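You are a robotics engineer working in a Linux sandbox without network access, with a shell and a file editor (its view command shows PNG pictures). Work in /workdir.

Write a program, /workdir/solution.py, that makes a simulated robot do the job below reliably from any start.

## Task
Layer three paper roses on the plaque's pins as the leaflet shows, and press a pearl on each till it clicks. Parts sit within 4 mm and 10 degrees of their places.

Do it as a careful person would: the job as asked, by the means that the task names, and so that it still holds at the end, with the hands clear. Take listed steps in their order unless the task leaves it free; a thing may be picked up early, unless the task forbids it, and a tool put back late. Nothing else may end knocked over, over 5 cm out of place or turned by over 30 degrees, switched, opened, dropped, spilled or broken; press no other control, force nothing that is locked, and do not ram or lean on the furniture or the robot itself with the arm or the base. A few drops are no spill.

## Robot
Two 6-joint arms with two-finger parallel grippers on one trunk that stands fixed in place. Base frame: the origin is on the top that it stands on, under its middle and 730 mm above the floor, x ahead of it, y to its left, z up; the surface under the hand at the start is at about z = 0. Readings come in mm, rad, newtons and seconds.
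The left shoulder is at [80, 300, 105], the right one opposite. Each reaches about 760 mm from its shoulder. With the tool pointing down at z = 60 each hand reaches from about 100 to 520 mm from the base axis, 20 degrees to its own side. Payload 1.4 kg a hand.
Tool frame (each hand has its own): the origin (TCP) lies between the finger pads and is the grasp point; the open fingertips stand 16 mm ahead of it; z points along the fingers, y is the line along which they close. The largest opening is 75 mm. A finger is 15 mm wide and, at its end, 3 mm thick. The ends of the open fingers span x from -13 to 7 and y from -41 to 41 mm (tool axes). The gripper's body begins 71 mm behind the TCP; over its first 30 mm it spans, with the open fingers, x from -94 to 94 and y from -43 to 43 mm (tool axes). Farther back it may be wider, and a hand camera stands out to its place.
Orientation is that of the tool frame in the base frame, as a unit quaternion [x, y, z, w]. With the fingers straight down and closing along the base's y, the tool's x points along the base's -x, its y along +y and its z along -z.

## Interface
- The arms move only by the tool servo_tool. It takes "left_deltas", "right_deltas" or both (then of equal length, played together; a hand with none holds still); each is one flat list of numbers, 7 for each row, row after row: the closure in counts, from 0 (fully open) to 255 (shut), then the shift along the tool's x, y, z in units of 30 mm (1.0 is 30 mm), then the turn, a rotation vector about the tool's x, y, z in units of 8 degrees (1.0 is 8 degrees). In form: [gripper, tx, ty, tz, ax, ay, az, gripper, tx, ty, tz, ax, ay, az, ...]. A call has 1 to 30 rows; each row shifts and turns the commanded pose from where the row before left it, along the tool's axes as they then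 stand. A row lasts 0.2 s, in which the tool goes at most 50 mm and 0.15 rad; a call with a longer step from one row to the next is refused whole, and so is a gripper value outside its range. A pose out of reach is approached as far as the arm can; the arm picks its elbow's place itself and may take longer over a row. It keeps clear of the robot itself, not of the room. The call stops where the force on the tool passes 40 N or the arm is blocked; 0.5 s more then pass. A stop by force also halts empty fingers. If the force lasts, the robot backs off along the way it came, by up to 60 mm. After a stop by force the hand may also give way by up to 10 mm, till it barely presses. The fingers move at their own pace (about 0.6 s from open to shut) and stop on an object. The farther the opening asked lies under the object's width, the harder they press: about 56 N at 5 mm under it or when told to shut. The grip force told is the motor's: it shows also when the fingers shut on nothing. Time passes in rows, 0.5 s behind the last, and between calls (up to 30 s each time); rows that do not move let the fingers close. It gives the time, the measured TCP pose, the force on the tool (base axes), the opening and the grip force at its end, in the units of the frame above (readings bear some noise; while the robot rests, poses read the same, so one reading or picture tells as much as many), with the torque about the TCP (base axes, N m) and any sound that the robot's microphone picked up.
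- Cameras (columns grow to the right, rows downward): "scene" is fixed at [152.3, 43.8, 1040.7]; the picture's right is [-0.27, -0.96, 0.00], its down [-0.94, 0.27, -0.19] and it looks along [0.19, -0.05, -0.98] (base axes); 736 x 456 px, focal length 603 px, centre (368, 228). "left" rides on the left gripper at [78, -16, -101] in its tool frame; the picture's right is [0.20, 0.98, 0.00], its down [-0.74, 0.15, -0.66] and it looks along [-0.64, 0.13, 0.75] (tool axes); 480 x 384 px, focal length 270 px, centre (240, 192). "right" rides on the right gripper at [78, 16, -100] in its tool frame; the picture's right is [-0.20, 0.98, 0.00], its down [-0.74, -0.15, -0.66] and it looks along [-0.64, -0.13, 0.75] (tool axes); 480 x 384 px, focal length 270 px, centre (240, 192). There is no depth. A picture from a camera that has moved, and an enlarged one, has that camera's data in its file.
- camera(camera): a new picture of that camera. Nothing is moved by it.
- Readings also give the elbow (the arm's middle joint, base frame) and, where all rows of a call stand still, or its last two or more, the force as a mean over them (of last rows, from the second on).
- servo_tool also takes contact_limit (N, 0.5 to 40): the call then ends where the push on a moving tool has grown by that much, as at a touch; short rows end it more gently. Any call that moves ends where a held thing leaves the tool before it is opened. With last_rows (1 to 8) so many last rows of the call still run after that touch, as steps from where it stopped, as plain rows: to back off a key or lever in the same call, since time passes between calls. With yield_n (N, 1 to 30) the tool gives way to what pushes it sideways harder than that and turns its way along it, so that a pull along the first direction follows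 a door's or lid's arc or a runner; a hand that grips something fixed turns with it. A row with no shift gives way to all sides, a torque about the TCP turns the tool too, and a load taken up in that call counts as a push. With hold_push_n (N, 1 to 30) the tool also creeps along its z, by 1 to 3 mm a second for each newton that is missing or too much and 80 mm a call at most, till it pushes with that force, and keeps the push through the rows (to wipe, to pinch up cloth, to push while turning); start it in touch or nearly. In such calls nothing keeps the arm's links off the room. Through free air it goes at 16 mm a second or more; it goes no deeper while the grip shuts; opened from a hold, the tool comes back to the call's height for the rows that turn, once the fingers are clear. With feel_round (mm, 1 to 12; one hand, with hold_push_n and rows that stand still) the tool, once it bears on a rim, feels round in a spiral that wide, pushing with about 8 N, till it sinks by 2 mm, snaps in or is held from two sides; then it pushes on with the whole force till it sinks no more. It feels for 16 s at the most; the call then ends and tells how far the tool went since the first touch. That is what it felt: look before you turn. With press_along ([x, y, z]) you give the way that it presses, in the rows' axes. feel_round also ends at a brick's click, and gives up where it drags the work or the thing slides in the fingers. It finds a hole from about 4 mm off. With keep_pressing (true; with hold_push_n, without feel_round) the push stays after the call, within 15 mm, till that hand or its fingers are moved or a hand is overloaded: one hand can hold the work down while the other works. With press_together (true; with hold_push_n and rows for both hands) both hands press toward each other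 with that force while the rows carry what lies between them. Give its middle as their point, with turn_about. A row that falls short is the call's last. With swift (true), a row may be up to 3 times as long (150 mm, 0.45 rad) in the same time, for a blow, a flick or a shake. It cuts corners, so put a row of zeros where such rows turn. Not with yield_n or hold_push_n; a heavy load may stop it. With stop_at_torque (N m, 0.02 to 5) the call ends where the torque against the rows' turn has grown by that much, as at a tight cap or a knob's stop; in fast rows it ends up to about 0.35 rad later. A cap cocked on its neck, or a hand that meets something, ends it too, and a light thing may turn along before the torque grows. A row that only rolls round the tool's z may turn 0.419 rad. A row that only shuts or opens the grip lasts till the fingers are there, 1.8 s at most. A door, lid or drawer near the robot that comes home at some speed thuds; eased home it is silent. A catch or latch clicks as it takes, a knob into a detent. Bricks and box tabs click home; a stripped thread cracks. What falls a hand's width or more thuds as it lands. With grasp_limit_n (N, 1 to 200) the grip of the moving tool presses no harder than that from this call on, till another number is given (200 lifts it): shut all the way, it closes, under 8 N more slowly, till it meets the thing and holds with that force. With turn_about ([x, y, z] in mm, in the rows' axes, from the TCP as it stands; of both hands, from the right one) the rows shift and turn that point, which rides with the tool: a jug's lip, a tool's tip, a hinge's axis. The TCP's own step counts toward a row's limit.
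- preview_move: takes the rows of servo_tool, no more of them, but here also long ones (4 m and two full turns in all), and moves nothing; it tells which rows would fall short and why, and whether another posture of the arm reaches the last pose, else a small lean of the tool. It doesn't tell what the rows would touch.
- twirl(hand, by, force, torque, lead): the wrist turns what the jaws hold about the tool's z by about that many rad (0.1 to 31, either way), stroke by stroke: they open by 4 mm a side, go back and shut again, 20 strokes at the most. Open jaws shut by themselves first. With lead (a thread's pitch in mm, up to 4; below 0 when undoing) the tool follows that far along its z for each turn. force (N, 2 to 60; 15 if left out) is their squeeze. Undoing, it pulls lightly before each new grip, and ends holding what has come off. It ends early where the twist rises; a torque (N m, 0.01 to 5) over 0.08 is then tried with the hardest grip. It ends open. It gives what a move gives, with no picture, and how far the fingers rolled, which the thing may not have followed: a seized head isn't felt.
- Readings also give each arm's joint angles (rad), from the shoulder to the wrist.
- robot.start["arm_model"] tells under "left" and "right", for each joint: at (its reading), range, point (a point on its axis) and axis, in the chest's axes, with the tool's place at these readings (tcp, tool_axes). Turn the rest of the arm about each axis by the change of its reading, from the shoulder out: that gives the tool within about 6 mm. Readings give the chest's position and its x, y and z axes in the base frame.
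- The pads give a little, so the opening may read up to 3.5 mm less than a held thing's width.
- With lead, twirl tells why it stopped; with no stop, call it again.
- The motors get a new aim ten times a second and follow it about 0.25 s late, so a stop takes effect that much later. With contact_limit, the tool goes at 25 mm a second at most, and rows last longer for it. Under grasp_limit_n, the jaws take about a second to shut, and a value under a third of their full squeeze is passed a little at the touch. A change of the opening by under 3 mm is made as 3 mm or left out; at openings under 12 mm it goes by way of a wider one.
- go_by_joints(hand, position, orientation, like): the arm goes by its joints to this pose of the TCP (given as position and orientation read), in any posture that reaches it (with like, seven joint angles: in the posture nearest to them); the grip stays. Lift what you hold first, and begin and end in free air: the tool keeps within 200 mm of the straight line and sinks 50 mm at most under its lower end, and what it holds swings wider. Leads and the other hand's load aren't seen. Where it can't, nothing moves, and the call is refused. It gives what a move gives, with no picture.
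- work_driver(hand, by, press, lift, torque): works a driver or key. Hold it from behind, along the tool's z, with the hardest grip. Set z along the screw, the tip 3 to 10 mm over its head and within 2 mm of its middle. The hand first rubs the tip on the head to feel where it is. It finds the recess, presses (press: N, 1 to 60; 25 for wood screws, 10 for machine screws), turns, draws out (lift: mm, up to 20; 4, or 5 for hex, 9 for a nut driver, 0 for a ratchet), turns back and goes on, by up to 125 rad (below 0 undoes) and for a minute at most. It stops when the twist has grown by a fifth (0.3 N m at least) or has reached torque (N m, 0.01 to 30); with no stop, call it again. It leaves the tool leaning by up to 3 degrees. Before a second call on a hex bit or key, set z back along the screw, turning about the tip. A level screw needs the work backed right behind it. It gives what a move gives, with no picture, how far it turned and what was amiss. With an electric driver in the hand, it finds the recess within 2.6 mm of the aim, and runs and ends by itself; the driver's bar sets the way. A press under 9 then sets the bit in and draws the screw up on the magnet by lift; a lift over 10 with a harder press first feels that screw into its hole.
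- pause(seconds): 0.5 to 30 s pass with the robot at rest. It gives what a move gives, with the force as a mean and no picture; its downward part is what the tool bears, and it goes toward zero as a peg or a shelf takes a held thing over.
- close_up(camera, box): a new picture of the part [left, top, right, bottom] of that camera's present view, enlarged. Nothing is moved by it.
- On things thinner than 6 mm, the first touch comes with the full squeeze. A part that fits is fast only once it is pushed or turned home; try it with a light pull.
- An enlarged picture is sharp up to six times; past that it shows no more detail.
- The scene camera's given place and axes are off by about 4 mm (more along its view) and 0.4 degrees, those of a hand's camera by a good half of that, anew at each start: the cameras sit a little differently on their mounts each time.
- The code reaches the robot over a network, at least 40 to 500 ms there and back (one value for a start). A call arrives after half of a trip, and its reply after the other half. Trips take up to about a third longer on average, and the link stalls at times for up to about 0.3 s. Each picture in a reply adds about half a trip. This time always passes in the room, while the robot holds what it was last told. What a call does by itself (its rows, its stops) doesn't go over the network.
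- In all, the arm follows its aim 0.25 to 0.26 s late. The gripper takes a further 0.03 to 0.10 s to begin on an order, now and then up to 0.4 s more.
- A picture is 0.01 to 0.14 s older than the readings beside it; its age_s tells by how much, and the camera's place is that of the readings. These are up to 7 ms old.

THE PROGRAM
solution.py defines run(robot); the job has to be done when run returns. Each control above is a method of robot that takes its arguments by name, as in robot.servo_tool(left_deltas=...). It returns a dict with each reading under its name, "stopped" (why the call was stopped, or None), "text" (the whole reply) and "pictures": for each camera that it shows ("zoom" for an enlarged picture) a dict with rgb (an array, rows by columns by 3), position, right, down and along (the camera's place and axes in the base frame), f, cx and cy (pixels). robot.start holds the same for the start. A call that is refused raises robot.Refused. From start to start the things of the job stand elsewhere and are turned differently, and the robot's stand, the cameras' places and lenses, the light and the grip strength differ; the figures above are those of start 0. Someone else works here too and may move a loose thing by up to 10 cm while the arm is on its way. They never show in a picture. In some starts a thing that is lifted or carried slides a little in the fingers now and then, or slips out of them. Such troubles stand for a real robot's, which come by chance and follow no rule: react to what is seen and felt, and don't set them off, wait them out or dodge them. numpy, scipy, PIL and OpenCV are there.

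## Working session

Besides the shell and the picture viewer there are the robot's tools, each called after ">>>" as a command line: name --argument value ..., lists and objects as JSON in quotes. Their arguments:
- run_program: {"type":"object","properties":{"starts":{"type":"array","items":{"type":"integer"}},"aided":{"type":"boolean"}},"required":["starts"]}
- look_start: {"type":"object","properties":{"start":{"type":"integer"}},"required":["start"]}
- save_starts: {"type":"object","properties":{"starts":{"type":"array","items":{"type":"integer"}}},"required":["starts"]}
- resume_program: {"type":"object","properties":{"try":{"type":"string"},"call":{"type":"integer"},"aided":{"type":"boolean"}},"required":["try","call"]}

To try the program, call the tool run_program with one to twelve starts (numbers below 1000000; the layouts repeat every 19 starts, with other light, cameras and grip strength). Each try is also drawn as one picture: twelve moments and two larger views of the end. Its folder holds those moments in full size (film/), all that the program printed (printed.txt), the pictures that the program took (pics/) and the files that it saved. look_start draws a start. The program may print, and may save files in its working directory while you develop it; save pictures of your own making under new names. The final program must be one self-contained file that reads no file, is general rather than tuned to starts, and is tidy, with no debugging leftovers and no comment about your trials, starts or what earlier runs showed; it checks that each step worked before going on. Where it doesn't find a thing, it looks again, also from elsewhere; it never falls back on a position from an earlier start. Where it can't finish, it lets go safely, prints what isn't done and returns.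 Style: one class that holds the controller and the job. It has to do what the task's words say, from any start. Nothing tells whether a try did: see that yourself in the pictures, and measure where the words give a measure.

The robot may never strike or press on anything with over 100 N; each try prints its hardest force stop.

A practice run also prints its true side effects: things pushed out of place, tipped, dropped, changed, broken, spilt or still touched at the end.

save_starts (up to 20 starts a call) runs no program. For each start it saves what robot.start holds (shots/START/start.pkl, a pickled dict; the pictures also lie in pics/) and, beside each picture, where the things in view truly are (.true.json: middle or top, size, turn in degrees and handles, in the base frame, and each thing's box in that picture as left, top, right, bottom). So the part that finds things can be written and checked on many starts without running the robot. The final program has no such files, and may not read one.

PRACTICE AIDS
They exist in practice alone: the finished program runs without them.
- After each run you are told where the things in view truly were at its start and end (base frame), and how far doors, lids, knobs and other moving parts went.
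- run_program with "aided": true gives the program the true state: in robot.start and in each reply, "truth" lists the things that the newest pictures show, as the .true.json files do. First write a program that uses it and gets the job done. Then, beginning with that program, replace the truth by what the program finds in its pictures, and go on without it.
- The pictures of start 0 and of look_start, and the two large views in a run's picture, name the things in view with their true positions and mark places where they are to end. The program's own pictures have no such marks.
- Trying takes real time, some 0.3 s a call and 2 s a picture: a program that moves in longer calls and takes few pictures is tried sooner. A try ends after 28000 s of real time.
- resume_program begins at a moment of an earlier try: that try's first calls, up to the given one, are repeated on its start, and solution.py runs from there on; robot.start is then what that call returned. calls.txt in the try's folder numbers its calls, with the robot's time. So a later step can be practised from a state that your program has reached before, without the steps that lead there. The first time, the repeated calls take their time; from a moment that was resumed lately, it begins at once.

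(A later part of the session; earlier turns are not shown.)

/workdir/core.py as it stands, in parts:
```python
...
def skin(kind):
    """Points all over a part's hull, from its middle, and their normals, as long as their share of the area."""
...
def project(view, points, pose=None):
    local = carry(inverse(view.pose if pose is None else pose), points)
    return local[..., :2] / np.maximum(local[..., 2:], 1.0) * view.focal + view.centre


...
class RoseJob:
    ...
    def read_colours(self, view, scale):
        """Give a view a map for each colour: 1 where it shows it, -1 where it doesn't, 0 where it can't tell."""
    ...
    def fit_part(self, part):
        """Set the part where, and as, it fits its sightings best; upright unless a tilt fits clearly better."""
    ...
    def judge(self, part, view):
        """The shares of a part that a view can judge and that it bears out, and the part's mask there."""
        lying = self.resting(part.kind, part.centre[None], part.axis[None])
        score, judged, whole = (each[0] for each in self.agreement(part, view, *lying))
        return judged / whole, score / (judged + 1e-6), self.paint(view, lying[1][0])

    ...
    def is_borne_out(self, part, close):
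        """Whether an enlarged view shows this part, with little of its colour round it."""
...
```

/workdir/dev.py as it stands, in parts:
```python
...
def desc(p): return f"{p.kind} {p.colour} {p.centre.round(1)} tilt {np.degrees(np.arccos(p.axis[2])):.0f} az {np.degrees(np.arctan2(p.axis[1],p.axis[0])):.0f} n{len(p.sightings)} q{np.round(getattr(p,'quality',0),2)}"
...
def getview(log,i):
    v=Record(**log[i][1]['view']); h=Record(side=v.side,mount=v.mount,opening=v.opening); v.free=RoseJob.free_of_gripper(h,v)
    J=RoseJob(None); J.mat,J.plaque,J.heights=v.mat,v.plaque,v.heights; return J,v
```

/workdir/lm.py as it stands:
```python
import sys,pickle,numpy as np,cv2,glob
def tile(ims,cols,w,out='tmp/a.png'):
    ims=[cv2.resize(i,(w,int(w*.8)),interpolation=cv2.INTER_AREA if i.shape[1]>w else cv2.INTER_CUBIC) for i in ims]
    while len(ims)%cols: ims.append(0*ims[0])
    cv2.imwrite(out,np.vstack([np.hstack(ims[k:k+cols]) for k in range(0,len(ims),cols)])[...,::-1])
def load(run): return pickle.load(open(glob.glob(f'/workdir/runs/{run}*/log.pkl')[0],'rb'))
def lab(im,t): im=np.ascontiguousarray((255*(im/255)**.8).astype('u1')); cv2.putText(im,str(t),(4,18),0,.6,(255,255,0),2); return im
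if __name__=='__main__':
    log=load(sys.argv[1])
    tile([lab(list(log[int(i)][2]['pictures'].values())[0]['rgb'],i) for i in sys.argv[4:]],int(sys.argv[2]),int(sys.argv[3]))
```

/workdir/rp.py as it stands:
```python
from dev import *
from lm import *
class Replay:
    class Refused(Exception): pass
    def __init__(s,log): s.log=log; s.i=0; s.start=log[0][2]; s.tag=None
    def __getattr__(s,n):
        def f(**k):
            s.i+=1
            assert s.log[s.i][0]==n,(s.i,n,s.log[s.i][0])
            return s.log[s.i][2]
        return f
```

```bash
cd /workdir; cat runs/014_start11/out.txt | cut -c1-230
```

```text
[ 28    53] mat [390.  90.] plaque True [338.98  89.95   0.  ] ([69, 52], 122)
[ 81   135] found 14 [3, 3, 2, 3, 3]
[ 81   135] PLAN pearl white [519.4 226.   15.9] tilt 90 az 178 n1 q[1.   0.96 0.  ] | left head -0 (bear -8 r 453) lean 32 end -36 crowd 0.0
[ 86   145] pick False pearl white [513.6 227.9  18.3] tilt 125 az 7 n1 q[ 1. -1.  0.] 27.8
[ 86   145] PLAN pearl white [510.3 171.7  15.9] tilt 90 az -145 n1 q[0.52 0.67 0.01] | left head 30 (bear -15 r 456) lean 36 end -36 crowd 0.3
[ 90   152]    unnamed ['small', 'pearl'] yellow [430. 205.  16.]
[ 92   152]    unnamed ['small', 'pearl'] yellow [430. 205.  16.]
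[ 93   152]    unnamed ['pearl'] white [508. 169.  16.]
[ 93   152] pick False pearl white [512.9 169.8  15.9] tilt 90 az -154 n1 q[0.98 0.42 0.  ] 27.8
[ 93   152] PLAN pearl white [455.1  58.5  15.9] tilt 90 az 40 n1 q[1.   0.98 0.  ] | left head -130 (bear -31 r 450) lean 32 end -36 crowd 0.0
[104   179] pick True pearl white [455.5  57.9  15.9] tilt 90 az 39 n2 q[0.99 0.8  0.  ] 12.7
[106   179] tip z 13.52
[117   202] put [288.3  374.38  18.76] ['pearl white [289.2 377.3  16. ] tilt 0 az 0 n1 q[0.99 0.66 0.  ]']
[117   202] PLAN pearl white [289.2 377.3  16. ] tilt 0 az 0 n1 q[0.99 0.66 0.  ] | left head 20 (bear 21 r 235) lean 0 end None crowd 0.0
[124   218] pick True pearl white [289.5 376.9  16. ] tilt 0 az 0 n1 q[0.98 0.64 0.  ] 12.7
[126   218] tip z 17.54
[126   218] held pearl white [289.6 375.4  16. ] tilt 0 az 0 n1 q[0.98 0.64 0.  ] base in tool [ 1.21 -0.86 24.56]
[128   224]  fine [ 1.52  0.81 -2.16] True ([23, 44], 127)
[132   229]  fine [ 0.57  0.56 -0.18] True ([23, 42], 124)
[134   231]  fine [-0.04 -0.44 -0.28] True ([22, 45], 124)
[136   233]  fine [-0.71 -0.44 -0.3 ] True ([55, 47], 123)
[140   238]  fine [-0.24 -0.05 -0.53] True ([55, 47], 123)
[142   240]   down [ 0.31  0.5  -0.14] [-0.6, 0.2, -1.0]
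[143   241]   down [ 0.5   0.05 -2.33] [0.1, 0.3, 0.1]
[144   243]   down [ 0.38  0.17 -3.71] [0.0, 0.3, 0.1]
[146   243]   seen [-0.96  0.07 -3.73]
[147   245]   down [-0.21 -0.01 -5.76] [-2.2, 0.9, 0.0]
[148   247]   down [-0.61  0.13 -6.71] [-2.5, 1.9, -0.1]
[150   247]   seen [-1.    0.06 -6.51]
[152   250]   press 3 [-0.2  -0.26 -6.53] [1.2, 0.3, 3.1] [ -1.22   7.79   9.89 -16.91   1.41  -1.56]
[153   252]   press 6 [-0.21 -0.54 -6.73] [2.1, -1.3, 3.8] [ -1.84   8.8   19.67 -28.01   1.74  -1.64]
[154   253]   press 9 [-0.08 -0.65 -7.02] [2.9, -2.2, 6.0] [ -1.95  10.44  28.39 -37.81   1.8   -1.67]
[155   254]   press 12 [ 0.28 -0.25 -7.6 ] [6.7, -2.3, 9.1] [ -0.45  11.63  36.54 -46.89   1.53  -1.58]
[156   255]    !! servo_tool None ['heard: snap']
[156   255]   press 15 [ 0.22 -0.12 -8.32] [5.6, -2.0, 9.8] [ -1.39  14.18  42.26 -54.48  -0.51  -1.57]
[157   257]   press 18 [ 0.23  0.03 -8.44] [5.5, -3.9, 12.1] [ -0.79  21.52  44.76 -59.12  -0.3   -1.63]
[158   258]   press 21 [ 0.21  0.09 -8.51] [5.3, -3.5, 13.4] [ -0.67  27.71  48.79 -65.26  -0.35  -1.61]
[159   259]   press 24 [ 0.18  0.05 -8.7 ] [5.4, -2.0, 14.9] [ -0.77  33.31  53.1  -71.47  -0.3   -1.63]
[160   261]   press 27 [ 0.18  0.1  -8.84] [4.4, -2.6, 16.6] [ -0.66  39.11  57.37 -77.7   -0.36  -1.62]
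[161   262]   press 30 [-0.11  0.25 -8.9 ] [4.3, -2.8, 18.1] [ -0.63  49.38  56.39 -79.97  -0.37  -1.6 ]
[162   263]   press 33 [-0.14  0.31 -9.02] [5.1, -2.6, 19.0] [ -0.52  53.73  62.42 -88.06  -0.44  -1.6 ]
[164   263]   seen [-1.13  0.43 -7.78]
[178   280] search True
[178   280] PLAN pearl white [511.7 169.3  15.9] tilt 90 az -146 n1 q[0.99 0.91 0.  ] | left head 40 (bear -16 r 458) lean 36 end -36 crowd 0.3
[183   287]    unnamed ['pearl'] white [508. 170.  16.]
[183   287] pick False pearl white [512.2 169.7  15.9] tilt 90 az -149 n1 q[0.98 0.31 0.  ] 27.6
[183   287] PLAN pearl white [424.9 206.2  15.9] tilt 90 az -166 n1 q[0.98 0.92 0.  ] | left head 10 (bear -14 r 364) lean 0 end 0 crowd 0.0
[191   304] pick True pearl white [425.1 206.1  15.9] tilt 90 az -170 n2 q[1.   0.78 0.  ] 12.7
[193   304] tip z 10.96
[201   317] put [365.3  349.92  16.24] ['pearl white [365.9 350.2  15.9] tilt 90 az -172 n1 q[0.98 0.79 0.  ]']
[201   317] PLAN pearl white [365.9 350.2  15.9] tilt 90 az -172 n1 q[0.98 0.79 0.  ] | left head 10 (bear 11 r 301) lean 36 end -36 crowd 0.0
[207   333] pick True pearl white [366.5 350.7  15.9] tilt 90 az -173 n1 q[0.98 0.59 0.  ] 12.4
[209   333] tip z 15.05
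[218   348] put [290.4  375.24  16.95] ['pearl white [291.1 377.2  16. ] tilt 0 az 0 n1 q[0.98 0.67 0.  ]']
[218   348] PLAN pearl white [291.1 377.2  16. ] tilt 0 az 0 n1 q[0.98 0.67 0.  ] | left head 20 (bear 21 r 236) lean 0 end None crowd 0.0
[224   365] pick True pearl white [291.4 377.   16. ] tilt 0 az 0 n1 q[0.99 0.65 0.  ] 12.7
[226   365] tip z 17.09
[226   365] held pearl white [291.7 377.   16. ] tilt 0 az 0 n1 q[0.99 0.65 0.  ] base in tool [-0.13  0.46 24.09]
[228   372]  fine [ 1.16  3.16 -7.02] True ([40, 29], 92)
[232   377]  fine [ 1.15 -0.56  1.31] True ([41, 25], 92)
[236   382]  fine [0.14 0.04 0.95] True ([38, 28], 92)
[238   384]   down [ 0.73 -0.38 -0.46] [-2.7, 2.2, -0.6]
[239   385]   down [ 0.51 -0.36 -0.65] [-6.2, 6.4, -1.6]
[240   387]   down [ 0.67 -0.14 -1.71] [-2.7, 2.8, 0.3]
[242   387]   seen [ 0.14 -0.31 -1.86]
[243   389]   down [ 0.75 -0.75 -1.98] [-2.2, 1.9, -0.7]
[244   391]   down [ 0.14 -0.85 -5.11] [-3.0, 3.3, -2.3]
[246   391]   seen [-0.21 -0.69 -5.59]
[259   409]   press 3 [ 1.24 -1.87 -3.18] [4.8, -4.3, 3.4] [ -5.88  -8.84  22.34 -16.22  -2.38   0.63]
[260   410]   press 6 [ 1.2  -1.78 -6.04] [4.3, -4.5, 2.5] [ -5.74  -9.73  24.06 -17.92  -2.44   0.64]
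[261   412]   press 9 [ 0.86 -1.47 -7.1 ] [7.1, -7.6, 6.0] [ -5.55 -10.93  33.27 -27.95  -2.52  -1.34]
[262   413]   press 12 [ 0.81 -1.44 -7.16] [7.4, -7.5, 8.4] [ -5.54  -6.86  38.64 -33.87  -2.52  -1.33]
[263   414]   press 15 [ 0.8  -1.56 -7.3 ] [7.6, -7.8, 8.5] [ -5.68  -2.63  43.54 -38.84  -2.46  -1.35]
[264   416]   press 18 [ 0.79 -1.48 -7.44] [4.1, -4.6, 8.2] [ -5.53   8.02  38.53 -36.01  -2.52  -1.34]
[265   417]   press 21 [ 0.96 -1.27 -7.64] [6.9, -6.5, 11.1] [ -4.75  11.33  44.59 -42.2   -2.43  -1.38]
[266   418]    !! servo_tool None ['heard: snap']
[266   418]   press 24 [ 1.2  -1.93 -8.51] [7.2, -7.1, 11.3] [ -5.54  17.19  44.52 -40.48  -2.52  -1.35]
[267   419]   press 27 [ 1.44 -1.88 -8.55] [6.8, -7.0, 12.5] [ -4.9   24.51  45.21 -41.62  -2.37  -1.38]
[268   421]   press 30 [ 1.19 -2.05 -8.63] [6.1, -6.0, 12.9] [ -5.67  26.69  53.52 -49.81  -2.46  -1.36]
[269   422]   press 33 [ 1.45 -1.94 -8.78] [5.1, -6.2, 12.9] [ -5.1   36.19  50.51 -47.76  -2.7   -1.29]
[271   422]   seen [ 0.5  -1.19 -8.17]
[281   438] before mid [ -4.51  -7.57 -14.99  -0.78  -1.43  -3.69]
[282   440]    !! servo_tool stopped in row 4 (left hand): the force on the tool changed by as much as was asked; the commanded pose now lies on the row's line, as far along as the tool got ["stopped in row 4 (left hand): the forc
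[282   440] stop stopped in row 4 (left hand): the force on the tool changed by as much as was asked; the commanded pose now lies on the row's line, as far along as the tool got [298.8, 100.5, 39.6] [298.36 102.28  21.77]
[285   446] after stop mid [ -6.11 -13.32   0.35 -15.96 -12.57  -9.1 ]
[286   447] gbj [  1.73 -22.59 -22.17  32.77   2.19   1.87] 26.0
[289   453] after gbj mid [ -1.16  -6.21 -13.56  -1.06  -0.89   0.43]
```

```bash
cd /workdir; cat runs/014_start0/out.txt | cut -c1-200 | grep -v unnamed; echo; cat runs/014_start18/out.txt | cut -c1-200
```

```text
[ 28    51] mat [390.  50.] plaque True [338.94  50.01   0.  ] ([74, 50], 125)
[ 76   119] found 15 [3, 3, 3, 3, 3]
[ 76   119] PLAN pearl white [460.5 158.8  17.7] tilt 115 az 171 n1 q[1.  0.7 0. ] | left head -10 (bear -20 r 418) lean 0 end 0 crowd 0.0
[ 81   131] pick False pearl white [461.  157.9  15.9] tilt 90 az 163 n2 q[0.98 0.85 0.  ] 27.9
[ 81   131] PLAN pearl white [461.  157.9  15.9] tilt 90 az 163 n2 q[0.98 0.85 0.  ] | left head -20 (bear -20 r 419) lean 32 end -36 crowd 0.0
[ 87   144] pick True pearl white [460.9 157.9  15.9] tilt 90 az 162 n3 q[0.99 0.8  0.  ] 12.9
[ 89   144] tip z 14.74
[100   161] put [290.91 260.72  18.69] []
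[100   161] PLAN pearl white [434.7 104.7  15.9] tilt 90 az -161 n1 q[0.99 0.95 0.  ] | right head 20 (bear 49 r 536) lean 36 end -36 crowd 0.3
[106   174] pick False pearl white [434.3 107.6  15.9] tilt 90 az -169 n1 q[0.99 0.43 0.  ] 27.5
[106   174] PLAN pearl white [ 355.7 -120.7   15.9] tilt 90 az -53 n1 q[0.99 0.73 0.  ] | right head -50 (bear 33 r 328) lean -28 end 36 crowd 0.0
[113   190] pick True pearl white [ 353.  -122.5   15.9] tilt 90 az -60 n1 q[0.99 0.82 0.  ] 12.9
[115   190] tip z 12.54
[124   204] put [ 337.98 -115.73   18.25] []
[127   208] search True
[127   208] PLAN pearl white [ 335.5 -115.4   16. ] tilt 0 az 0 n1 q[0.98 0.58 0.  ] | left head -60 (bear -57 r 494) lean 8 end None crowd 0.0
[138   236] pick True pearl white [ 335.7 -115.6   16. ] tilt 0 az 0 n1 q[0.99 0.91 0.  ] 12.6
[140   236] tip z 15.44
[140   236] held pearl white [ 336.7 -114.8   16. ] tilt 0 az 0 n1 q[0.99 0.91 0.  ] base in tool [ 1.29 -1.25 22.3 ]
[142   242]  fine [ 0.95  0.67 -2.47] True ([54, 58], 115)
[146   246]  fine [ 0.01 -0.18  0.  ] True ([53, 57], 113)
[148   248]   down [1.13 0.08 2.08] [-0.1, -0.2, 0.4]
[149   249]   down [-0.39  0.47 -0.32] [-0.8, 0.8, 1.3]
[150   251]   down [-0.61 -0.04 -0.5 ] [-0.2, 0.8, 2.4]
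[152   251]   seen [-0.29  0.18 -0.66]
[153   252]   down [-0.44  0.26 -1.09] [-0.9, 0.8, 1.8]
[154   254]   down [-0.04  0.67 -1.08] [-1.5, 0.0, 2.6]
[156   254]   seen [-0.1   0.06 -0.71]
[158   257]   press 3 [-0.2  -0.1  -0.99] [1.2, -0.5, 5.4] [  2.89  16.28   8.18 -12.31   1.53   0.9 ]
[159   258]   press 6 [-0.22 -0.31 -1.17] [3.6, -2.3, 6.3] [  1.98  17.42  17.96 -23.33   0.97   1.04]
[160   259]   press 9 [ 0.61  0.03 -5.84] [0.4, 0.8, 3.2] [  1.9   20.14   7.89 -10.42  -3.98   1.03]
[161   260]   press 12 [ 0.66 -0.53 -6.76] [3.1, -0.5, 5.3] [ -0.04  21.05  15.01 -17.47  -5.5    0.91]
[162   262]   press 15 [ 0.85 -0.31 -6.94] [3.7, -2.4, 8.0] [  0.83  22.21  24.73 -28.58  -5.44   0.89]
[163   263]   press 18 [ 1.03 -0.48 -7.42] [4.7, -2.9, 10.4] [  0.88  23.63  32.97 -37.39  -5.46   0.89]
[164   264]    !! servo_tool None ['heard: snap']
[164   264]   press 21 [ 1.04 -0.31 -8.2 ] [3.5, -2.7, 10.3] [  0.52  25.18  39.73 -45.74  -7.28   0.84]
[165   265]   press 24 [ 1.22 -0.16 -8.24] [3.9, -3.4, 12.2] [  1.2   32.03  42.74 -50.28  -7.63   0.93]
[166   267]   press 27 [ 1.07 -0.55 -8.45] [3.9, -2.0, 14.7] [  0.4   35.45  49.46 -58.33  -7.22   0.83]
[167   268]   press 30 [ 1.28 -0.52 -8.58] [3.7, -2.2, 15.6] [  0.89  43.95  49.95 -59.91  -7.47   0.9 ]
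[168   269]   press 33 [ 1.31 -0.4  -8.92] [2.6, -1.4, 17.1] [  1.27  48.72  54.38 -65.99  -7.67   0.95]
[170   269]   seen [ 1.39  0.4  -7.55]
[201   320] search True
[201   320] PLAN pearl white [434.4 108.4  16.8] tilt 103 az -156 n1 q[0.98 0.82 0.  ] | left head 20 (bear -27 r 414) lean 0 end 0 crowd 0.0
[205   326] pick False pearl white [434.1 107.4  15.9] tilt 90 az -168 n1 q[0.97 0.69 0.  ] 28.2
[205   326] PLAN pearl white [434.1 107.4  15.9] tilt 90 az -168 n1 q[0.97 0.69 0.  ] | left head 10 (bear -27 r 414) lean 0 end 0 crowd 0.0
[211   336] pick True pearl white [434.2 107.8  15.9] tilt 90 az -166 n1 q[0.98 0.72 0.  ] 12.9
[213   336] tip z 11.74
[221   348] put [313.7  -89.3   16.43] ['pearl white [316.  -87.3  15.9] tilt 90 az 160 n1 q[0.99 0.78 0.  ]']
[221   348] PLAN pearl white [316.  -87.3  15.9] tilt 90 az 160 n1 q[0.99 0.78 0.  ] | right head 70 (bear 42 r 316) lean 8 end 8 crowd 0.0
[228   366] pick False pearl white [315.9 -87.2  15.9] tilt 90 az 158 n1 q[1.  0.5 0. ] 29.6
[232   372] search True
[232   372] PLAN pearl white [315.9 -87.3  15.9] tilt 90 az 162 n1 q[0.99 0.71 0.  ] | right head 70 (bear 42 r 316) lean 8 end 8 crowd 0.0
[238   379] pick False pearl white [316.1 -86.9  15.9] tilt 90 az 160 n1 q[0.99 0.52 0.  ] 30.3
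[242   385] search True
[242   385] PLAN pearl white [316.  -87.2  15.9] tilt 90 az 154 n1 q[0.97 0.71 0.  ] | right head 60 (bear 42 r 316) lean 8 end 8 crowd 0.0
[249   400] pick True pearl white [316.  -87.4  15.9] tilt 90 az 160 n1 q[0.99 0.57 0.  ] 17.7
[251   400] tip z 11.58
[260   413] put [ 339.58 -114.36   15.32] ['pearl white [ 336.9 -113.2   15.9] tilt 90 az 118 n1 q[0.99 0.74 0.  ]']
[260   413] PLAN pearl white [ 336.9 -113.2   15.9] tilt 90 az 118 n1 q[0.99 0.74 0.  ] | left head -60 (bear -57 r 492) lean 36 end -36 crowd 0.3
[271   441] pick True pearl white [ 336.8 -113.    15.9] tilt 90 az 119 n2 q[0.99 0.88 0.  ] 12.6
[273   441] tip z 12.29
[287   462] put [284.22 232.05  26.52] []
[291   468] search True
[291   468] PLAN pearl white [286.5 233.6  16. ] tilt 0 az 0 n1 q[0.99 0.71 0.  ] | left head -70 (bear -16 r 229) lean 4 end None crowd 0.0
[297   484] pick True pearl white [286.4 233.5  16. ] tilt 0 az 0 n2 q[0.99 0.91 0.  ] 12.9
[299   484] tip z 17.16
[299   484] held pearl white [285.4 232.9  16. ] tilt 0 az 0 n1 q[0.99 0.91 0.  ] base in tool [ 2.08 -1.43 24.04]
[301   489]  fine [-0.95 -0.64 -2.96] True ([37, 29], 91)
[305   494]  fine [-0.38  0.68 -0.93] True ([39, 27], 91)
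[309   498]  fine [-0.23 -1.07  1.9 ] True ([36, 25], 91)
[313   503]  fine [ 0.05 -1.13  1.38] True ([37, 28], 91)
[317   508]  fine [-0.9  -0.32 -1.01] True ([39, 29], 90)
[319   509]  fine [-0.3   0.19 -0.91] True ([37, 28], 90)
[321   511]   down [-0.17 -0.08  1.66] [-0.5, 0.4, -0.3]
[322   513]   down [-0.01 -0.76 -2.14] [-2.2, 3.2, -1.1]
[323   514]   down [ 0.96  0.21 -4.99] [-3.3, 4.0, -1.4]
[325   514]   seen [ 1.08 -0.14 -5.08]
[326   516]   down [ 0.84  0.03 -5.49] [-1.9, 2.9, -1.0]
[327   518]   down [ 0.53 -0.23 -3.8 ] [-6.3, 7.1, -2.0]
[329   518]   seen [ 1.22 -0.44 -3.3 ]
[330   519] Traceback (most recent call last):
  File "solution.py", line 5, in run
    try: body(S,J,p)
         ~~~~^^^^^^^
  File "solution.py", line 39, in body
    J.let_go(H,24); v=J.look(H); J.enlarge(H,v,J.pin(index),15); J.set_grip(H,0,6,grasp_limit_n=50); base=np.array([1.5,0,TIP+18])
    ~~~~~~~~^^^^^^
  File "/workdir/core.py", line 1135, in let_go
    self.go(hand, [nudged(self.tool(hand), np.r_[0, 0, 32, 0, 0, 0])], 15)
    ~~~~~~~^^^^^^^^^^^^^^^^^^^^^^^^^^^^^^^^^^^^^^^^^^^^^^^^^^^^^^^^^^^^^^^
  File "/workdir/core.py", line 382, in go
    return self.follow(hand, path[1:])
           ~~~~~~~~~~~^^^^^^^^^^^^^^^^
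  File "/workdir/core.py", line 340, in follow
    reply = self.play_aims(hand, aims)
  File "/workdir/core.py", line 324, in play_aims
    reply = self.note(self.robot.servo_tool(**{hand.side + "_deltas": deltas}, **options))
                      ~~~~~~~~~~~~~~~~~~~~~^^^^^^^^^^^^^^^^^^^^^^^^^^^^^^^^^^^^^^^^^^^^^^
  File "/workdir/dev.py", line 8, in f
    if len(s.log)>s.budget: raise KeyboardInterrupt('budget')
                            ^^^^^^^^^^^^^^^^^^^^^^^^^^^^^^^^^
KeyboardInterrupt: budget


[ 28    56] mat [390. -10.] plaque True [339.06  -9.7   -0.  ] ([75, 51], 126)
[ 39    75]    unnamed ['medium', 'small'] pink [538. 148.  16.]
[ 76   137] found 15 [3, 3, 3, 3, 3]
[ 76   137] PLAN pearl white [565.2 -30.2   7. ] tilt 0 az 0 n1 q[0.7  0.83 0.  ] | right head -0 (bear 29 r 569) lean 28 end 28 crowd 0.0
[ 81   145]    unnamed ['pearl'] yellow [545. -27.  16.]
[ 81   145] pick False pearl white [565.1 -30.3   7. ] tilt 0 az 0 n2 q[0.99 0.88 0.26] 28.1
[ 81   145] PLAN pearl white [436.2 136.3  15.9] tilt 90 az -105 n1 q[0.98 0.9  0.  ] | right head 80 (bear 50 r 577) lean 32 end -36 crowd 0.0
[ 91   168] pick True pearl white [435.6 138.   15.9] tilt 90 az -109 n1 q[0.91 0.8  0.  ] 12.4
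[ 93   168] tip z 14.35
[105   190] put [ 262.43 -176.45   23.47] ['pearl white [ 262.6 -173.2   16.8] tilt 9 az -171 n1 q[1.   0.99 0.  ]']
[105   190] PLAN pearl white [ 262.6 -173.2   16.8] tilt 9 az -171 n1 q[1.   0.99 0.  ] | right head 20 (bear 35 r 237) lean 0 end -8 crowd 0.0
[114   212] pick True pearl white [ 261.8 -173.3   16. ] tilt 0 az 0 n2 q[0.99 0.86 0.  ] 12.4
[116   212] tip z 16.28
[125   226] put [ 266.56 -173.75   17.02] ['pearl white [ 265.6 -172.    16. ] tilt 0 az 0 n1 q[0.99 0.8  0.  ]']
[125   226] PLAN pearl white [ 265.6 -172.    16. ] tilt 0 az 0 n1 q[0.99 0.8  0.  ] | right head 30 (bear 34 r 240) lean 8 end None crowd 0.0
[131   242] pick True pearl white [ 265.7 -172.    16. ] tilt 0 az 0 n2 q[0.99 0.81 0.  ] 12.4
[133   242] tip z 17.3
[133   242] held pearl white [ 264.3 -170.3   16. ] tilt 0 az 0 n1 q[0.99 0.81 0.  ] base in tool [ 3.98  1.99 23.83]
[135   249]  fine [-1.55 -1.08 -9.56] True ([45, 28], 93)
[139   255]  fine [ 0.98  0.24 -0.82] True ([42, 28], 93)
[143   260]  fine [-0.63 -1.16  0.22] True ([41, 26], 92)
[147   265]  fine [-1.29 -0.93 -3.23] True ([41, 30], 94)
[151   271]  fine [-0.88 -1.77 -2.69] True ([40, 27], 94)
[155   276]  fine [-1.4  -0.42  1.26] True ([39, 29], 94)
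[160   284]   down [ 0.5  -0.05  0.04] [-7.3, -7.7, -3.4]
[161   286]   down [ 0.12 -0.02 -0.91] [2.1, 3.1, 2.6]
[162   287]   down [0.7  1.15 2.83] [-7.8, -10.7, -3.5]
[164   287]   seen [0.95 1.92 3.78]
[165   290]   down [0.05 0.77 0.19] [-6.4, -6.0, -3.0]
[166   292]   down [-0.25 -0.38 -0.84] [-3.9, -4.1, -0.2]
[168   292]   seen [ 0.01 -0.43 -1.01]
[170   296]   press 3 [ 0.77 -0.57 -5.67] [4.8, 6.0, 2.7] [  1.61  -7.86  20.71 -14.38  -2.82  -1.92]
[171   297]   press 6 [ 0.44 -0.2  -6.25] [7.2, 10.6, 5.7] [  0.56  -5.7   26.64 -18.38  -2.45  -2.02]
[172   298]   press 9 [ 0.61 -0.3  -6.3 ] [7.4, 9.5, 8.2] [  0.75   6.6   15.87 -11.56  -2.51  -2.  ]
[173   300]   press 12 [ 0.68 -0.37 -6.28] [8.0, 9.7, 8.9] [  0.83  11.27  20.27 -13.96  -2.55  -1.99]
[174   301]   press 15 [ 0.43 -0.16 -6.42] [6.6, 9.6, 10.1] [  0.15  11.85  31.98 -20.65  -2.3   -2.05]
[175   302]   press 18 [ 0.8  -0.43 -6.64] [7.1, 8.3, 9.5] [  1.19  15.14  38.49 -23.37  -1.95  -2.14]
[176   304]   press 21 [ 0.74 -0.37 -6.73] [6.6, 8.6, 10.1] [  0.7   20.04  42.87 -24.23  -2.51  -2.  ]
[177   305]    !! servo_tool None ['heard: snap']
[177   305]   press 24 [ 1.09 -0.3  -7.54] [5.7, 8.3, 11.0] [  0.36  27.33  40.24 -18.14  -4.38  -2.03]
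[178   307]   press 27 [ 1.17 -0.3  -7.65] [6.0, 8.4, 13.0] [  0.43  34.06  41.7  -15.53  -4.41  -2.03]
[179   308]   press 30 [ 0.98 -0.09 -7.88] [6.2, 7.9, 13.0] [-0.13 42.57 39.76 -9.7  -4.2  -2.09]
[180   310]   press 33 [ 1.41 -0.13 -8.04] [5.1, 8.4, 12.8] [  0.52  41.07  56.19 -16.67  -4.43  -2.02]
[182   310]   seen [ 1.92  0.07 -7.8 ]
[187   315] PLAN pearl white [512.6   3.9  15.9] tilt 90 az -77 n1 q[0.98 0.93 0.  ] | right head 90 (bear 35 r 543) lean 32 end -36 crowd 0.0
[193   322]    unnamed ['pearl'] yellow [507.  15.  16.]
[194   322] pick False pearl white [509.7   3.8  15.9] tilt 90 az -78 n1 q[0.99 0.52 0.  ] 26.2
[194   322] PLAN pearl white [564.6 -31.8   8.1] tilt 13 az 56 n1 q[0.99 0.71 0.23] | right head -0 (bear 29 r 568) lean 28 end 32 crowd 0.0
[194   322] Traceback (most recent call last):
  File "solution.py", line 5, in run
    try: body(S,J,p)
         ~~~~^^^^^^^
  File "solution.py", line 19, in body
    pl=J.plan(q,index); p('PLAN',desc(q),'|',pdesc(J,pl)); ok=J.pick(pl); p('pick',ok,desc(q),pl.hand.opening)
                                                              ~~~~~~^^^^
  File "/workdir/core.py", line 1118, in pick
    self.travel(hand, nudged(plan.pose, np.r_[0, 0, 32, 0, 0, 0]))
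    ~~~~~~~~~~~^^^^^^^^^^^^^^^^^^^^^^^^^^^^^^^^^^^^^^^^^^^^^^^^^^^
  File "/workdir/core.py", line 1034, in travel
    return self.go(hand, over + [pose])
           ~~~~~~~^^^^^^^^^^^^^^^^^^^^^
  File "/workdir/core.py", line 382, in go
    return self.follow(hand, path[1:])
           ~~~~~~~~~~~^^^^^^^^^^^^^^^^
  File "/workdir/core.py", line 340, in follow
    reply = self.play_aims(hand, aims)
  File "/workdir/core.py", line 324, in play_aims
    reply = self.note(self.robot.servo_tool(**{hand.side + "_deltas": deltas}, **options))
                      ~~~~~~~~~~~~~~~~~~~~~^^^^^^^^^^^^^^^^^^^^^^^^^^^^^^^^^^^^^^^^^^^^^^
  File "/workdir/dev.py", line 9, in f
    r=getattr(s.r,n)(**k); s.log.append((n,dict(k,tag=s.tag),r)); s.clock=r.get('clock',s.clock)
           ~~~~~~~~~~~~^^
Refused: row 12 steps farther than a row can; nothing moved
```

```bash
cd /workdir; python - <<'E'
from rp import *
o=[]
for st,idx in ((11,(85,86,91,182,126,141,150,164,176,226,237,246)),(0,(100,105,124,140,147,156,170,228,299,320,329)),(18,(80,133,159,168,182,192))):
    log=load(f'014_start{st}')
    for i in idx:
        j=i
        while 'pictures' not in log[j][2] or log[j][0] not in('camera','close_up'): j-=1
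        o.append(lab(list(log[j][2]['pictures'].values())[0]['rgb'],f'{st}:{j}'))
tile(o,6,320)
E
```

```text
(no output)
```

View /workdir/tmp/a.png

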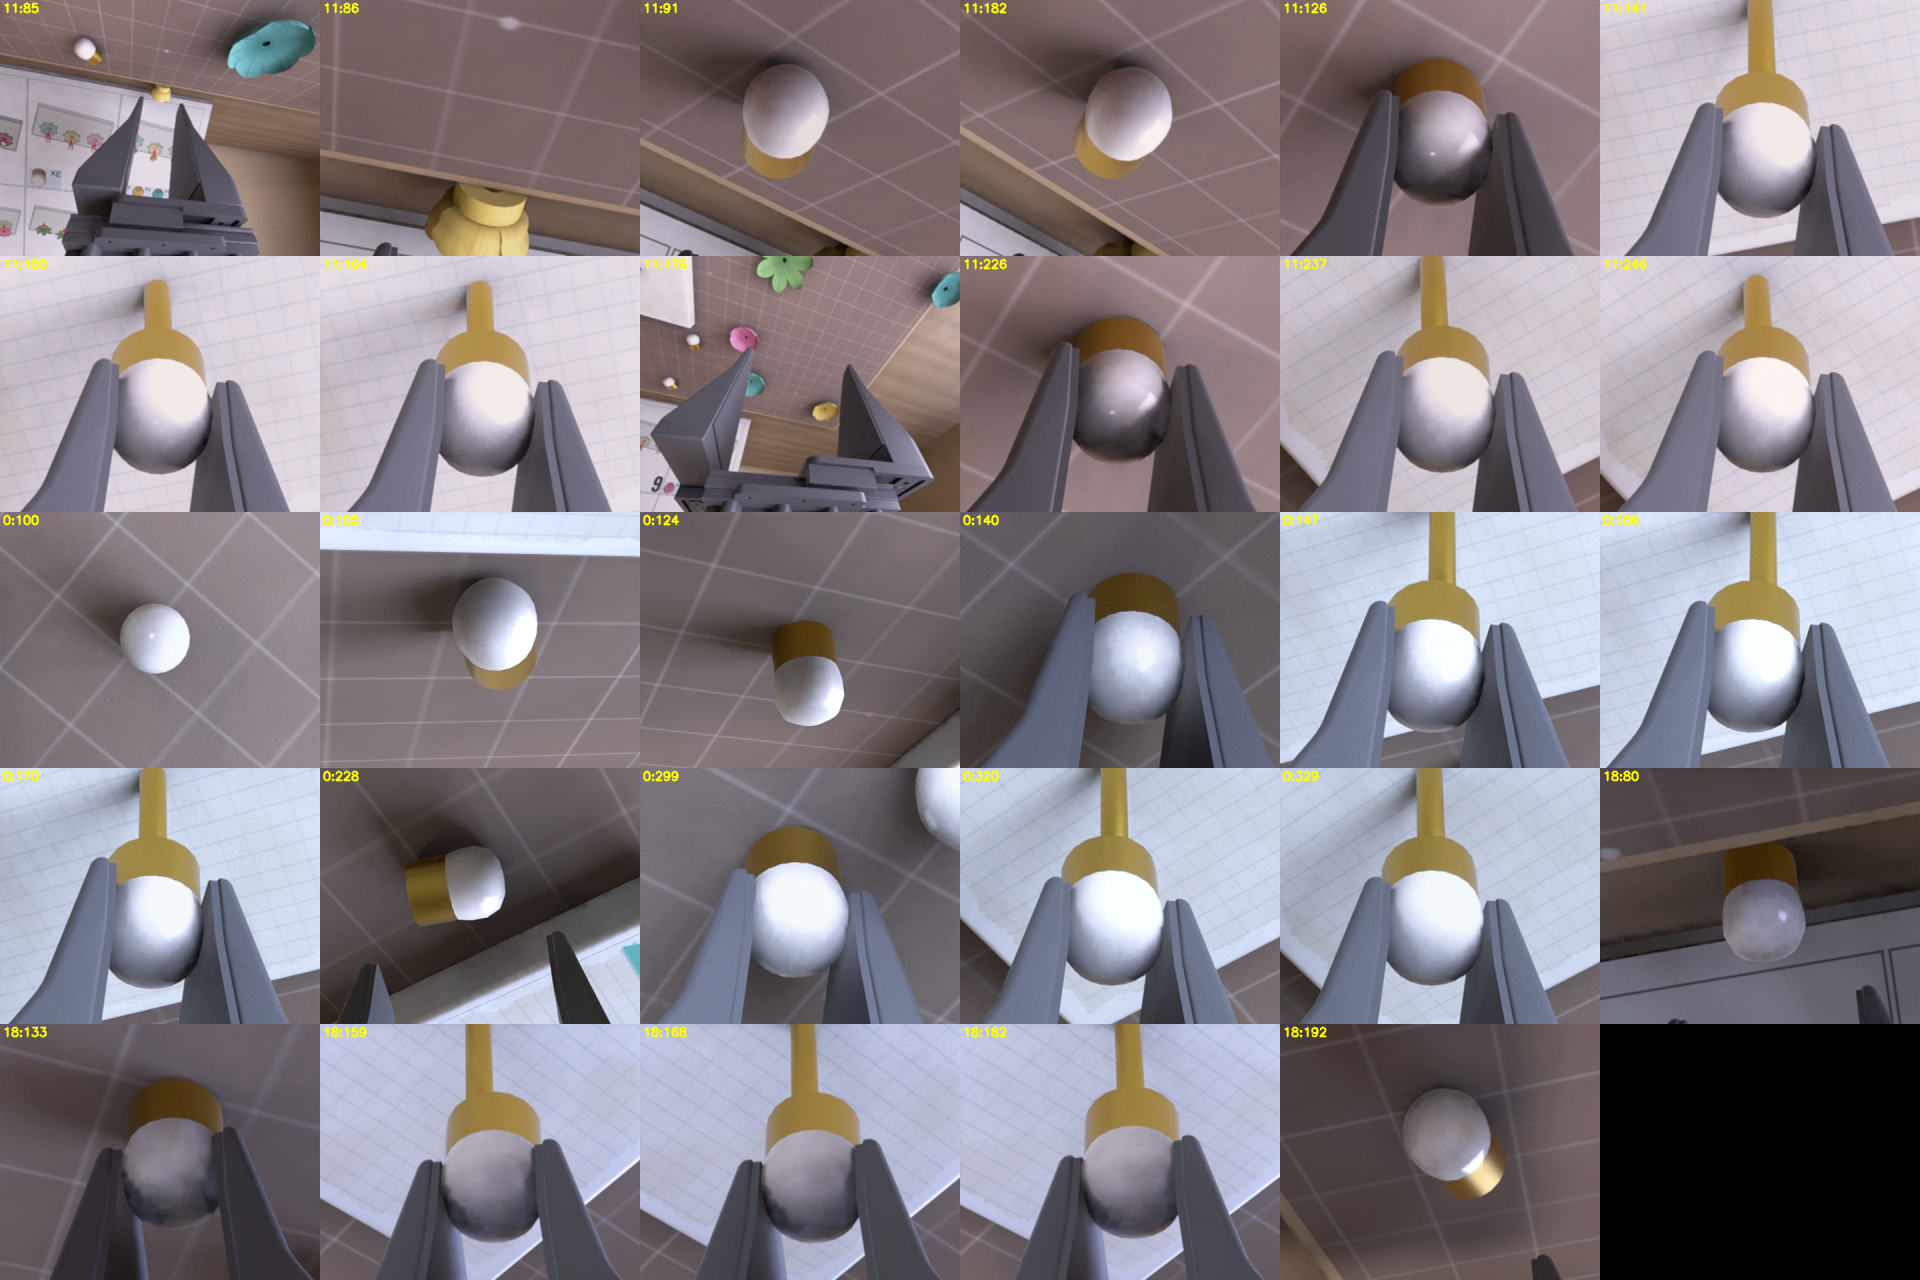

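```bash
cd /workdir; cat > t28.py <<'E'
from rp import *
Z=[]
for st in (11,0,18):
    log=load(f'014_start{st}')
    for i,(n,k,r) in enumerate(log):
        if n=='close_up' and 'view' in k:
            J,v=getview(log,i); Z.append((st,i,J,v))
pickle.dump(Z,open('tmp/Z14.pkl','wb'))
E
python t28.py; cat > t29.py <<'E'
from rp import *
Z=pickle.load(open('tmp/Z14.pkl','rb')); ims=[]
want={11:(91,182,93,117),0:(100,105,124,228,238,248,287,80,86),18:(80,192,105,90)}
for st,i,J,z in Z:
    if i not in want[st]: continue
    J.skins={k:skin(k) for k in STEPS}
    J.read_colours(z,z.scale); p=Record(kind='pearl',colour='white',centre=z.point,axis=UP,sightings=[z]); J.fit_part(p); ok=J.is_borne_out(p,z)
    print(st,i,desc(p),ok,z.mat_colour.round())
    im=z.rgb.copy()
    for cc,m in (((255,0,0),J.judge(p,z)[2]),((0,255,0),z.maps['white']>0),((0,0,255),(z.maps['yellow']>0))):
        cv2.drawContours(im,cv2.findContours(m.astype('u1'),cv2.RETR_LIST,cv2.CHAIN_APPROX_NONE)[0],-1,cc,2)
    ims.append(lab(im,f'{st}:{i}'))
tile(ims,6,300)
E
python t29.py
```

```text
11 91 pearl white [512.9 169.8  15.9] tilt 90 az -154 n1 q[0.98 0.42 0.  ] False [102.  81.  80.]
11 93 pearl white [512.5 169.8  15.9] tilt 90 az -155 n1 q[0.98 0.41 0.  ] False [114.  91.  90.]
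11 117 pearl white [289.3 377.   16. ] tilt 0 az 0 n1 q[0.98 0.66 0.  ] True [112.  89.  88.]
11 182 pearl white [512.6 170.3  15.9] tilt 90 az -155 n1 q[0.99 0.31 0.  ] False [114.  90.  91.]
0 100 pearl white [293.2 261.8  16. ] tilt 0 az 0 n1 q[0.99 0.48 0.  ] False [112. 104. 109.]
0 105 pearl white [434.3 107.6  15.9] tilt 90 az -169 n1 q[0.99 0.43 0.  ] False [114. 100. 103.]
0 124 pearl white [ 333.  -116.8   17.5] tilt 17 az 69 n1 q[0.98 0.37 0.  ] False [103.  93.  94.]
0 228 pearl white [316.2 -87.3  15.9] tilt 90 az 158 n1 q[0.98 0.52 0.  ] False [106.  93.  95.]
0 238 pearl white [314.7 -87.1  17.4] tilt 65 az 167 n1 q[0.99 0.37 0.  ] False [122. 107. 110.]
0 287 pearl white [292.7 261.9  17.1] tilt 11 az -64 n1 q[0.98 0.45 0.  ] False [99. 92. 96.]
18 80 pearl white [565.1 -30.2   7. ] tilt 0 az 0 n1 q[0.99 0.88 0.26] False [75. 62. 62.]
18 105 pearl white [ 262.6 -173.1   16.9] tilt 10 az -166 n1 q[0.99 0.98 0.  ] True [106.  86.  89.]
18 192 pearl white [509.8   3.6  15.9] tilt 90 az -79 n1 q[0.98 0.53 0.  ] False [91. 77. 75.]
```

View /workdir/tmp/a.png

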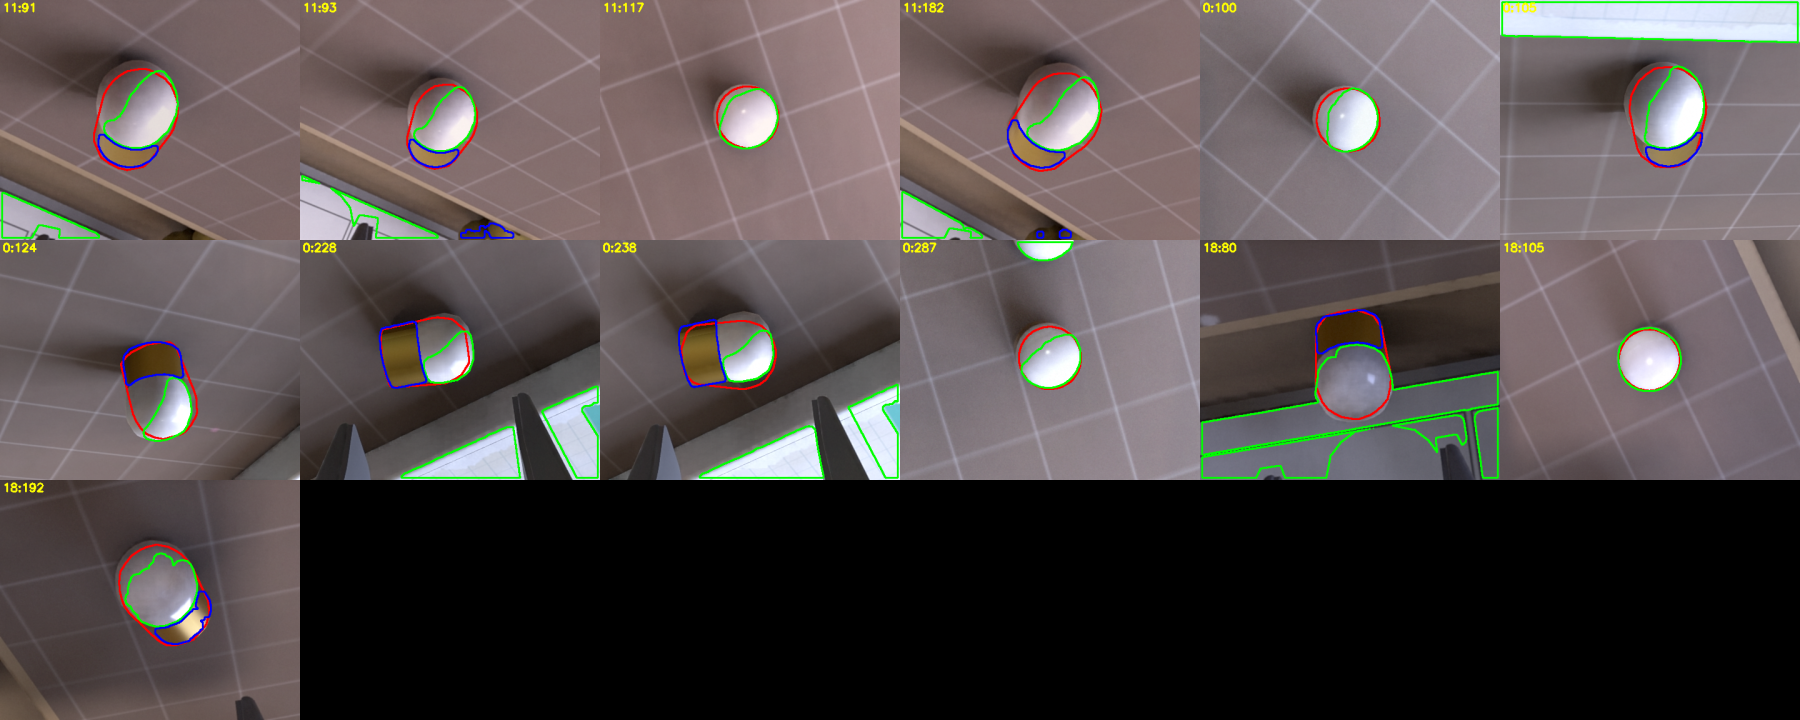

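```bash
cd /workdir; python - <<'E'
from rp import *
Z=pickle.load(open('tmp/Z14.pkl','rb')); ims=[]
for st,i,J,z in Z:
    if (st,i) in((0,228),(0,124),(0,238),(11,91)):
        u=project(z,z.point).round().astype(int); s=z.scale; print(s)
        h=int(14*s); im=z.rgb[u[1]-h:u[1]+h,u[0]-int(h*1.25):u[0]+int(h*1.25)]
        ims.append(lab(cv2.resize(im,(700,560),interpolation=cv2.INTER_CUBIC),f'{st} {i}'))
tile(ims,2,700)
E
grep -h -A12 '"pearl' shots/0/pics/*scene.true.json 2>/dev/null | head -30; ls shots/0 shots/0/pics
```

```text
8.323356386125154
7.472527179783561
7.327600861909069
7.371218433222188
{"time_s": 0.0, "things": [{"name": "green leaf layer", "centre": [537.0, 308.0, 16.0], "size": [58.0, 58.0, 14.0], "yaw": 82.0, "tilt": 0, "foot_top_z": [9.0, 23.0]}, {"name": "green leaf layer", "centre": [245.0, -120.0, 16.0], "size": [58.0, 58.0, 14.0], "yaw": -76.0, "tilt": 0, "foot_top_z": [9.0, 23.0], "box": [423, 254, 456, 286]}, {"name": "green leaf layer", "centre": [509.0, -179.0, 16.0], "size": [58.0, 58.0, 14.0], "yaw": 47.0, "tilt": 0, "foot_top_z": [9.0, 23.0], "box": [413, 104, 444, 134]}, {"name": "large pink petal layer", "centre": [297.0, -294.0, 16.0], "size": [47.0, 47.0, 14.0], "yaw": -161.0, "tilt": 0, "foot_top_z": [9.0, 23.0], "box": [514, 201, 541, 227]}, {"name": "large yellow petal layer", "centre": [202.0, 199.0, 8.0], "size": [47.0, 47.0, 14.0], "yaw": -14.0, "tilt": 5, "foot_top_z": [-2.0, 17.0], "box": [249, 334, 277, 362]}, {"name": "large teal petal layer", "centre": [348.0, 222.0, 16.0], "size": [47.0, 47.0, 14.0], "yaw": -129.0, "tilt": 0, "foot_top_z": [9.0, 23.0], "box": [214, 253, 242, 279]}, {"name": "medium pink petal layer", "centre": [532.0, 214.0, 16.0], "size": [36.0, 36.0, 14.0], "yaw": -20.0, "tilt": 0, "foot_top_z": [9.0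, 23.0], "box": [198, 154, 219, 174]}, {"name": "medium yellow petal layer", "centre": [213.0, 92.0, 12.0], "size": [36.0, 36.0, 14.0], "yaw": -54.0, "tilt": 51, "foot_top_z": [-12.0, 36.0], "box": [314, 316, 334, 333]}, {"name": "medium teal petal layer", "centre": [358.0, 305.0, 16.0], "size": [36.0, 36.0, 14.0], "yaw": 12.0, "tilt": 0, "foot_top_z": [9.0, 23.0], "box": [168, 264, 189, 284]}, {"name": "small pink petal layer", "centre": [497.0, -79.0, 16.0], "size": [25.0, 25.0, 14.0], "yaw": -170.0, "tilt": 0, "foot_top_z": [9.0, 23.0], "box": [369, 133, 382, 146]}, {"name": "small yellow petal layer", "centre": [443.0, 249.0, 16.0], "size": [25.0, 25.0, 14.0], "yaw": 72.0, "tilt": 0, "foot_top_z": [9.0, 23.0], "box": [193, 210, 207, 224]}, {"name": "small teal petal layer", "centre": [393.0, -162.0, 16.0], "size": [25.0, 25.0, 14.0], "yaw": 145.0, "tilt": 0, "foot_top_z": [9.0, 23.0], "box": [431, 175, 445, 189]}, {"name": "pearl cap", "centre": [449.0, 158.0, 16.0], "size": [14.0, 14.0, 18.0], "yaw": -16.0, "tilt": 89, "foot_top_z": [9.0, 23.0], "box": [247, 195, 256, 206]}, {"name": "pearl cap", "centre": [347.0, -123.0, 16.0], "size": [14.0, 14.0, 18.0], "yaw": 122.0, "tilt": 89, "foot_top_z": [9.0, 23.0], "box": [417, 209, 429, 220]}, {"name": "pearl cap", "centre": [423.0, 104.0, 16.0], "size": [14.0, 14.0, 18.0], "yaw": 19.0, "tilt": 89, "foot_top_z": [9.0, 23.0], "box": [280, 201, 291, 212]}, {"name": "teal t-shirt", "centre": [338.0, -450.0, 33.0], "corners": [[226.0, -414.0, 12.0], [321.0, -529.0, 70.0], [432.0, -509.0, 4.0], [403.0, -351.0, 11.0]], "top_z": 104.0, "own_corners": [[259.0, -397.0, 2.0], [434.0, -377.0, 5.0], [405.0, -445.0, 1.0], [316.0, -453.0, 1.0]], "lies_open": 0.18, "neck": [402.0, -467.0, 2.0], "box": [537, 130, 666, 219]}]}
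shots/0:
pics
start.pkl

shots/0/pics:
000_left.json
000_left.png
000_left.true.json
000_right.json
000_right.png
000_right.true.json
000_scene.json
000_scene.png
000_scene.true.json
```

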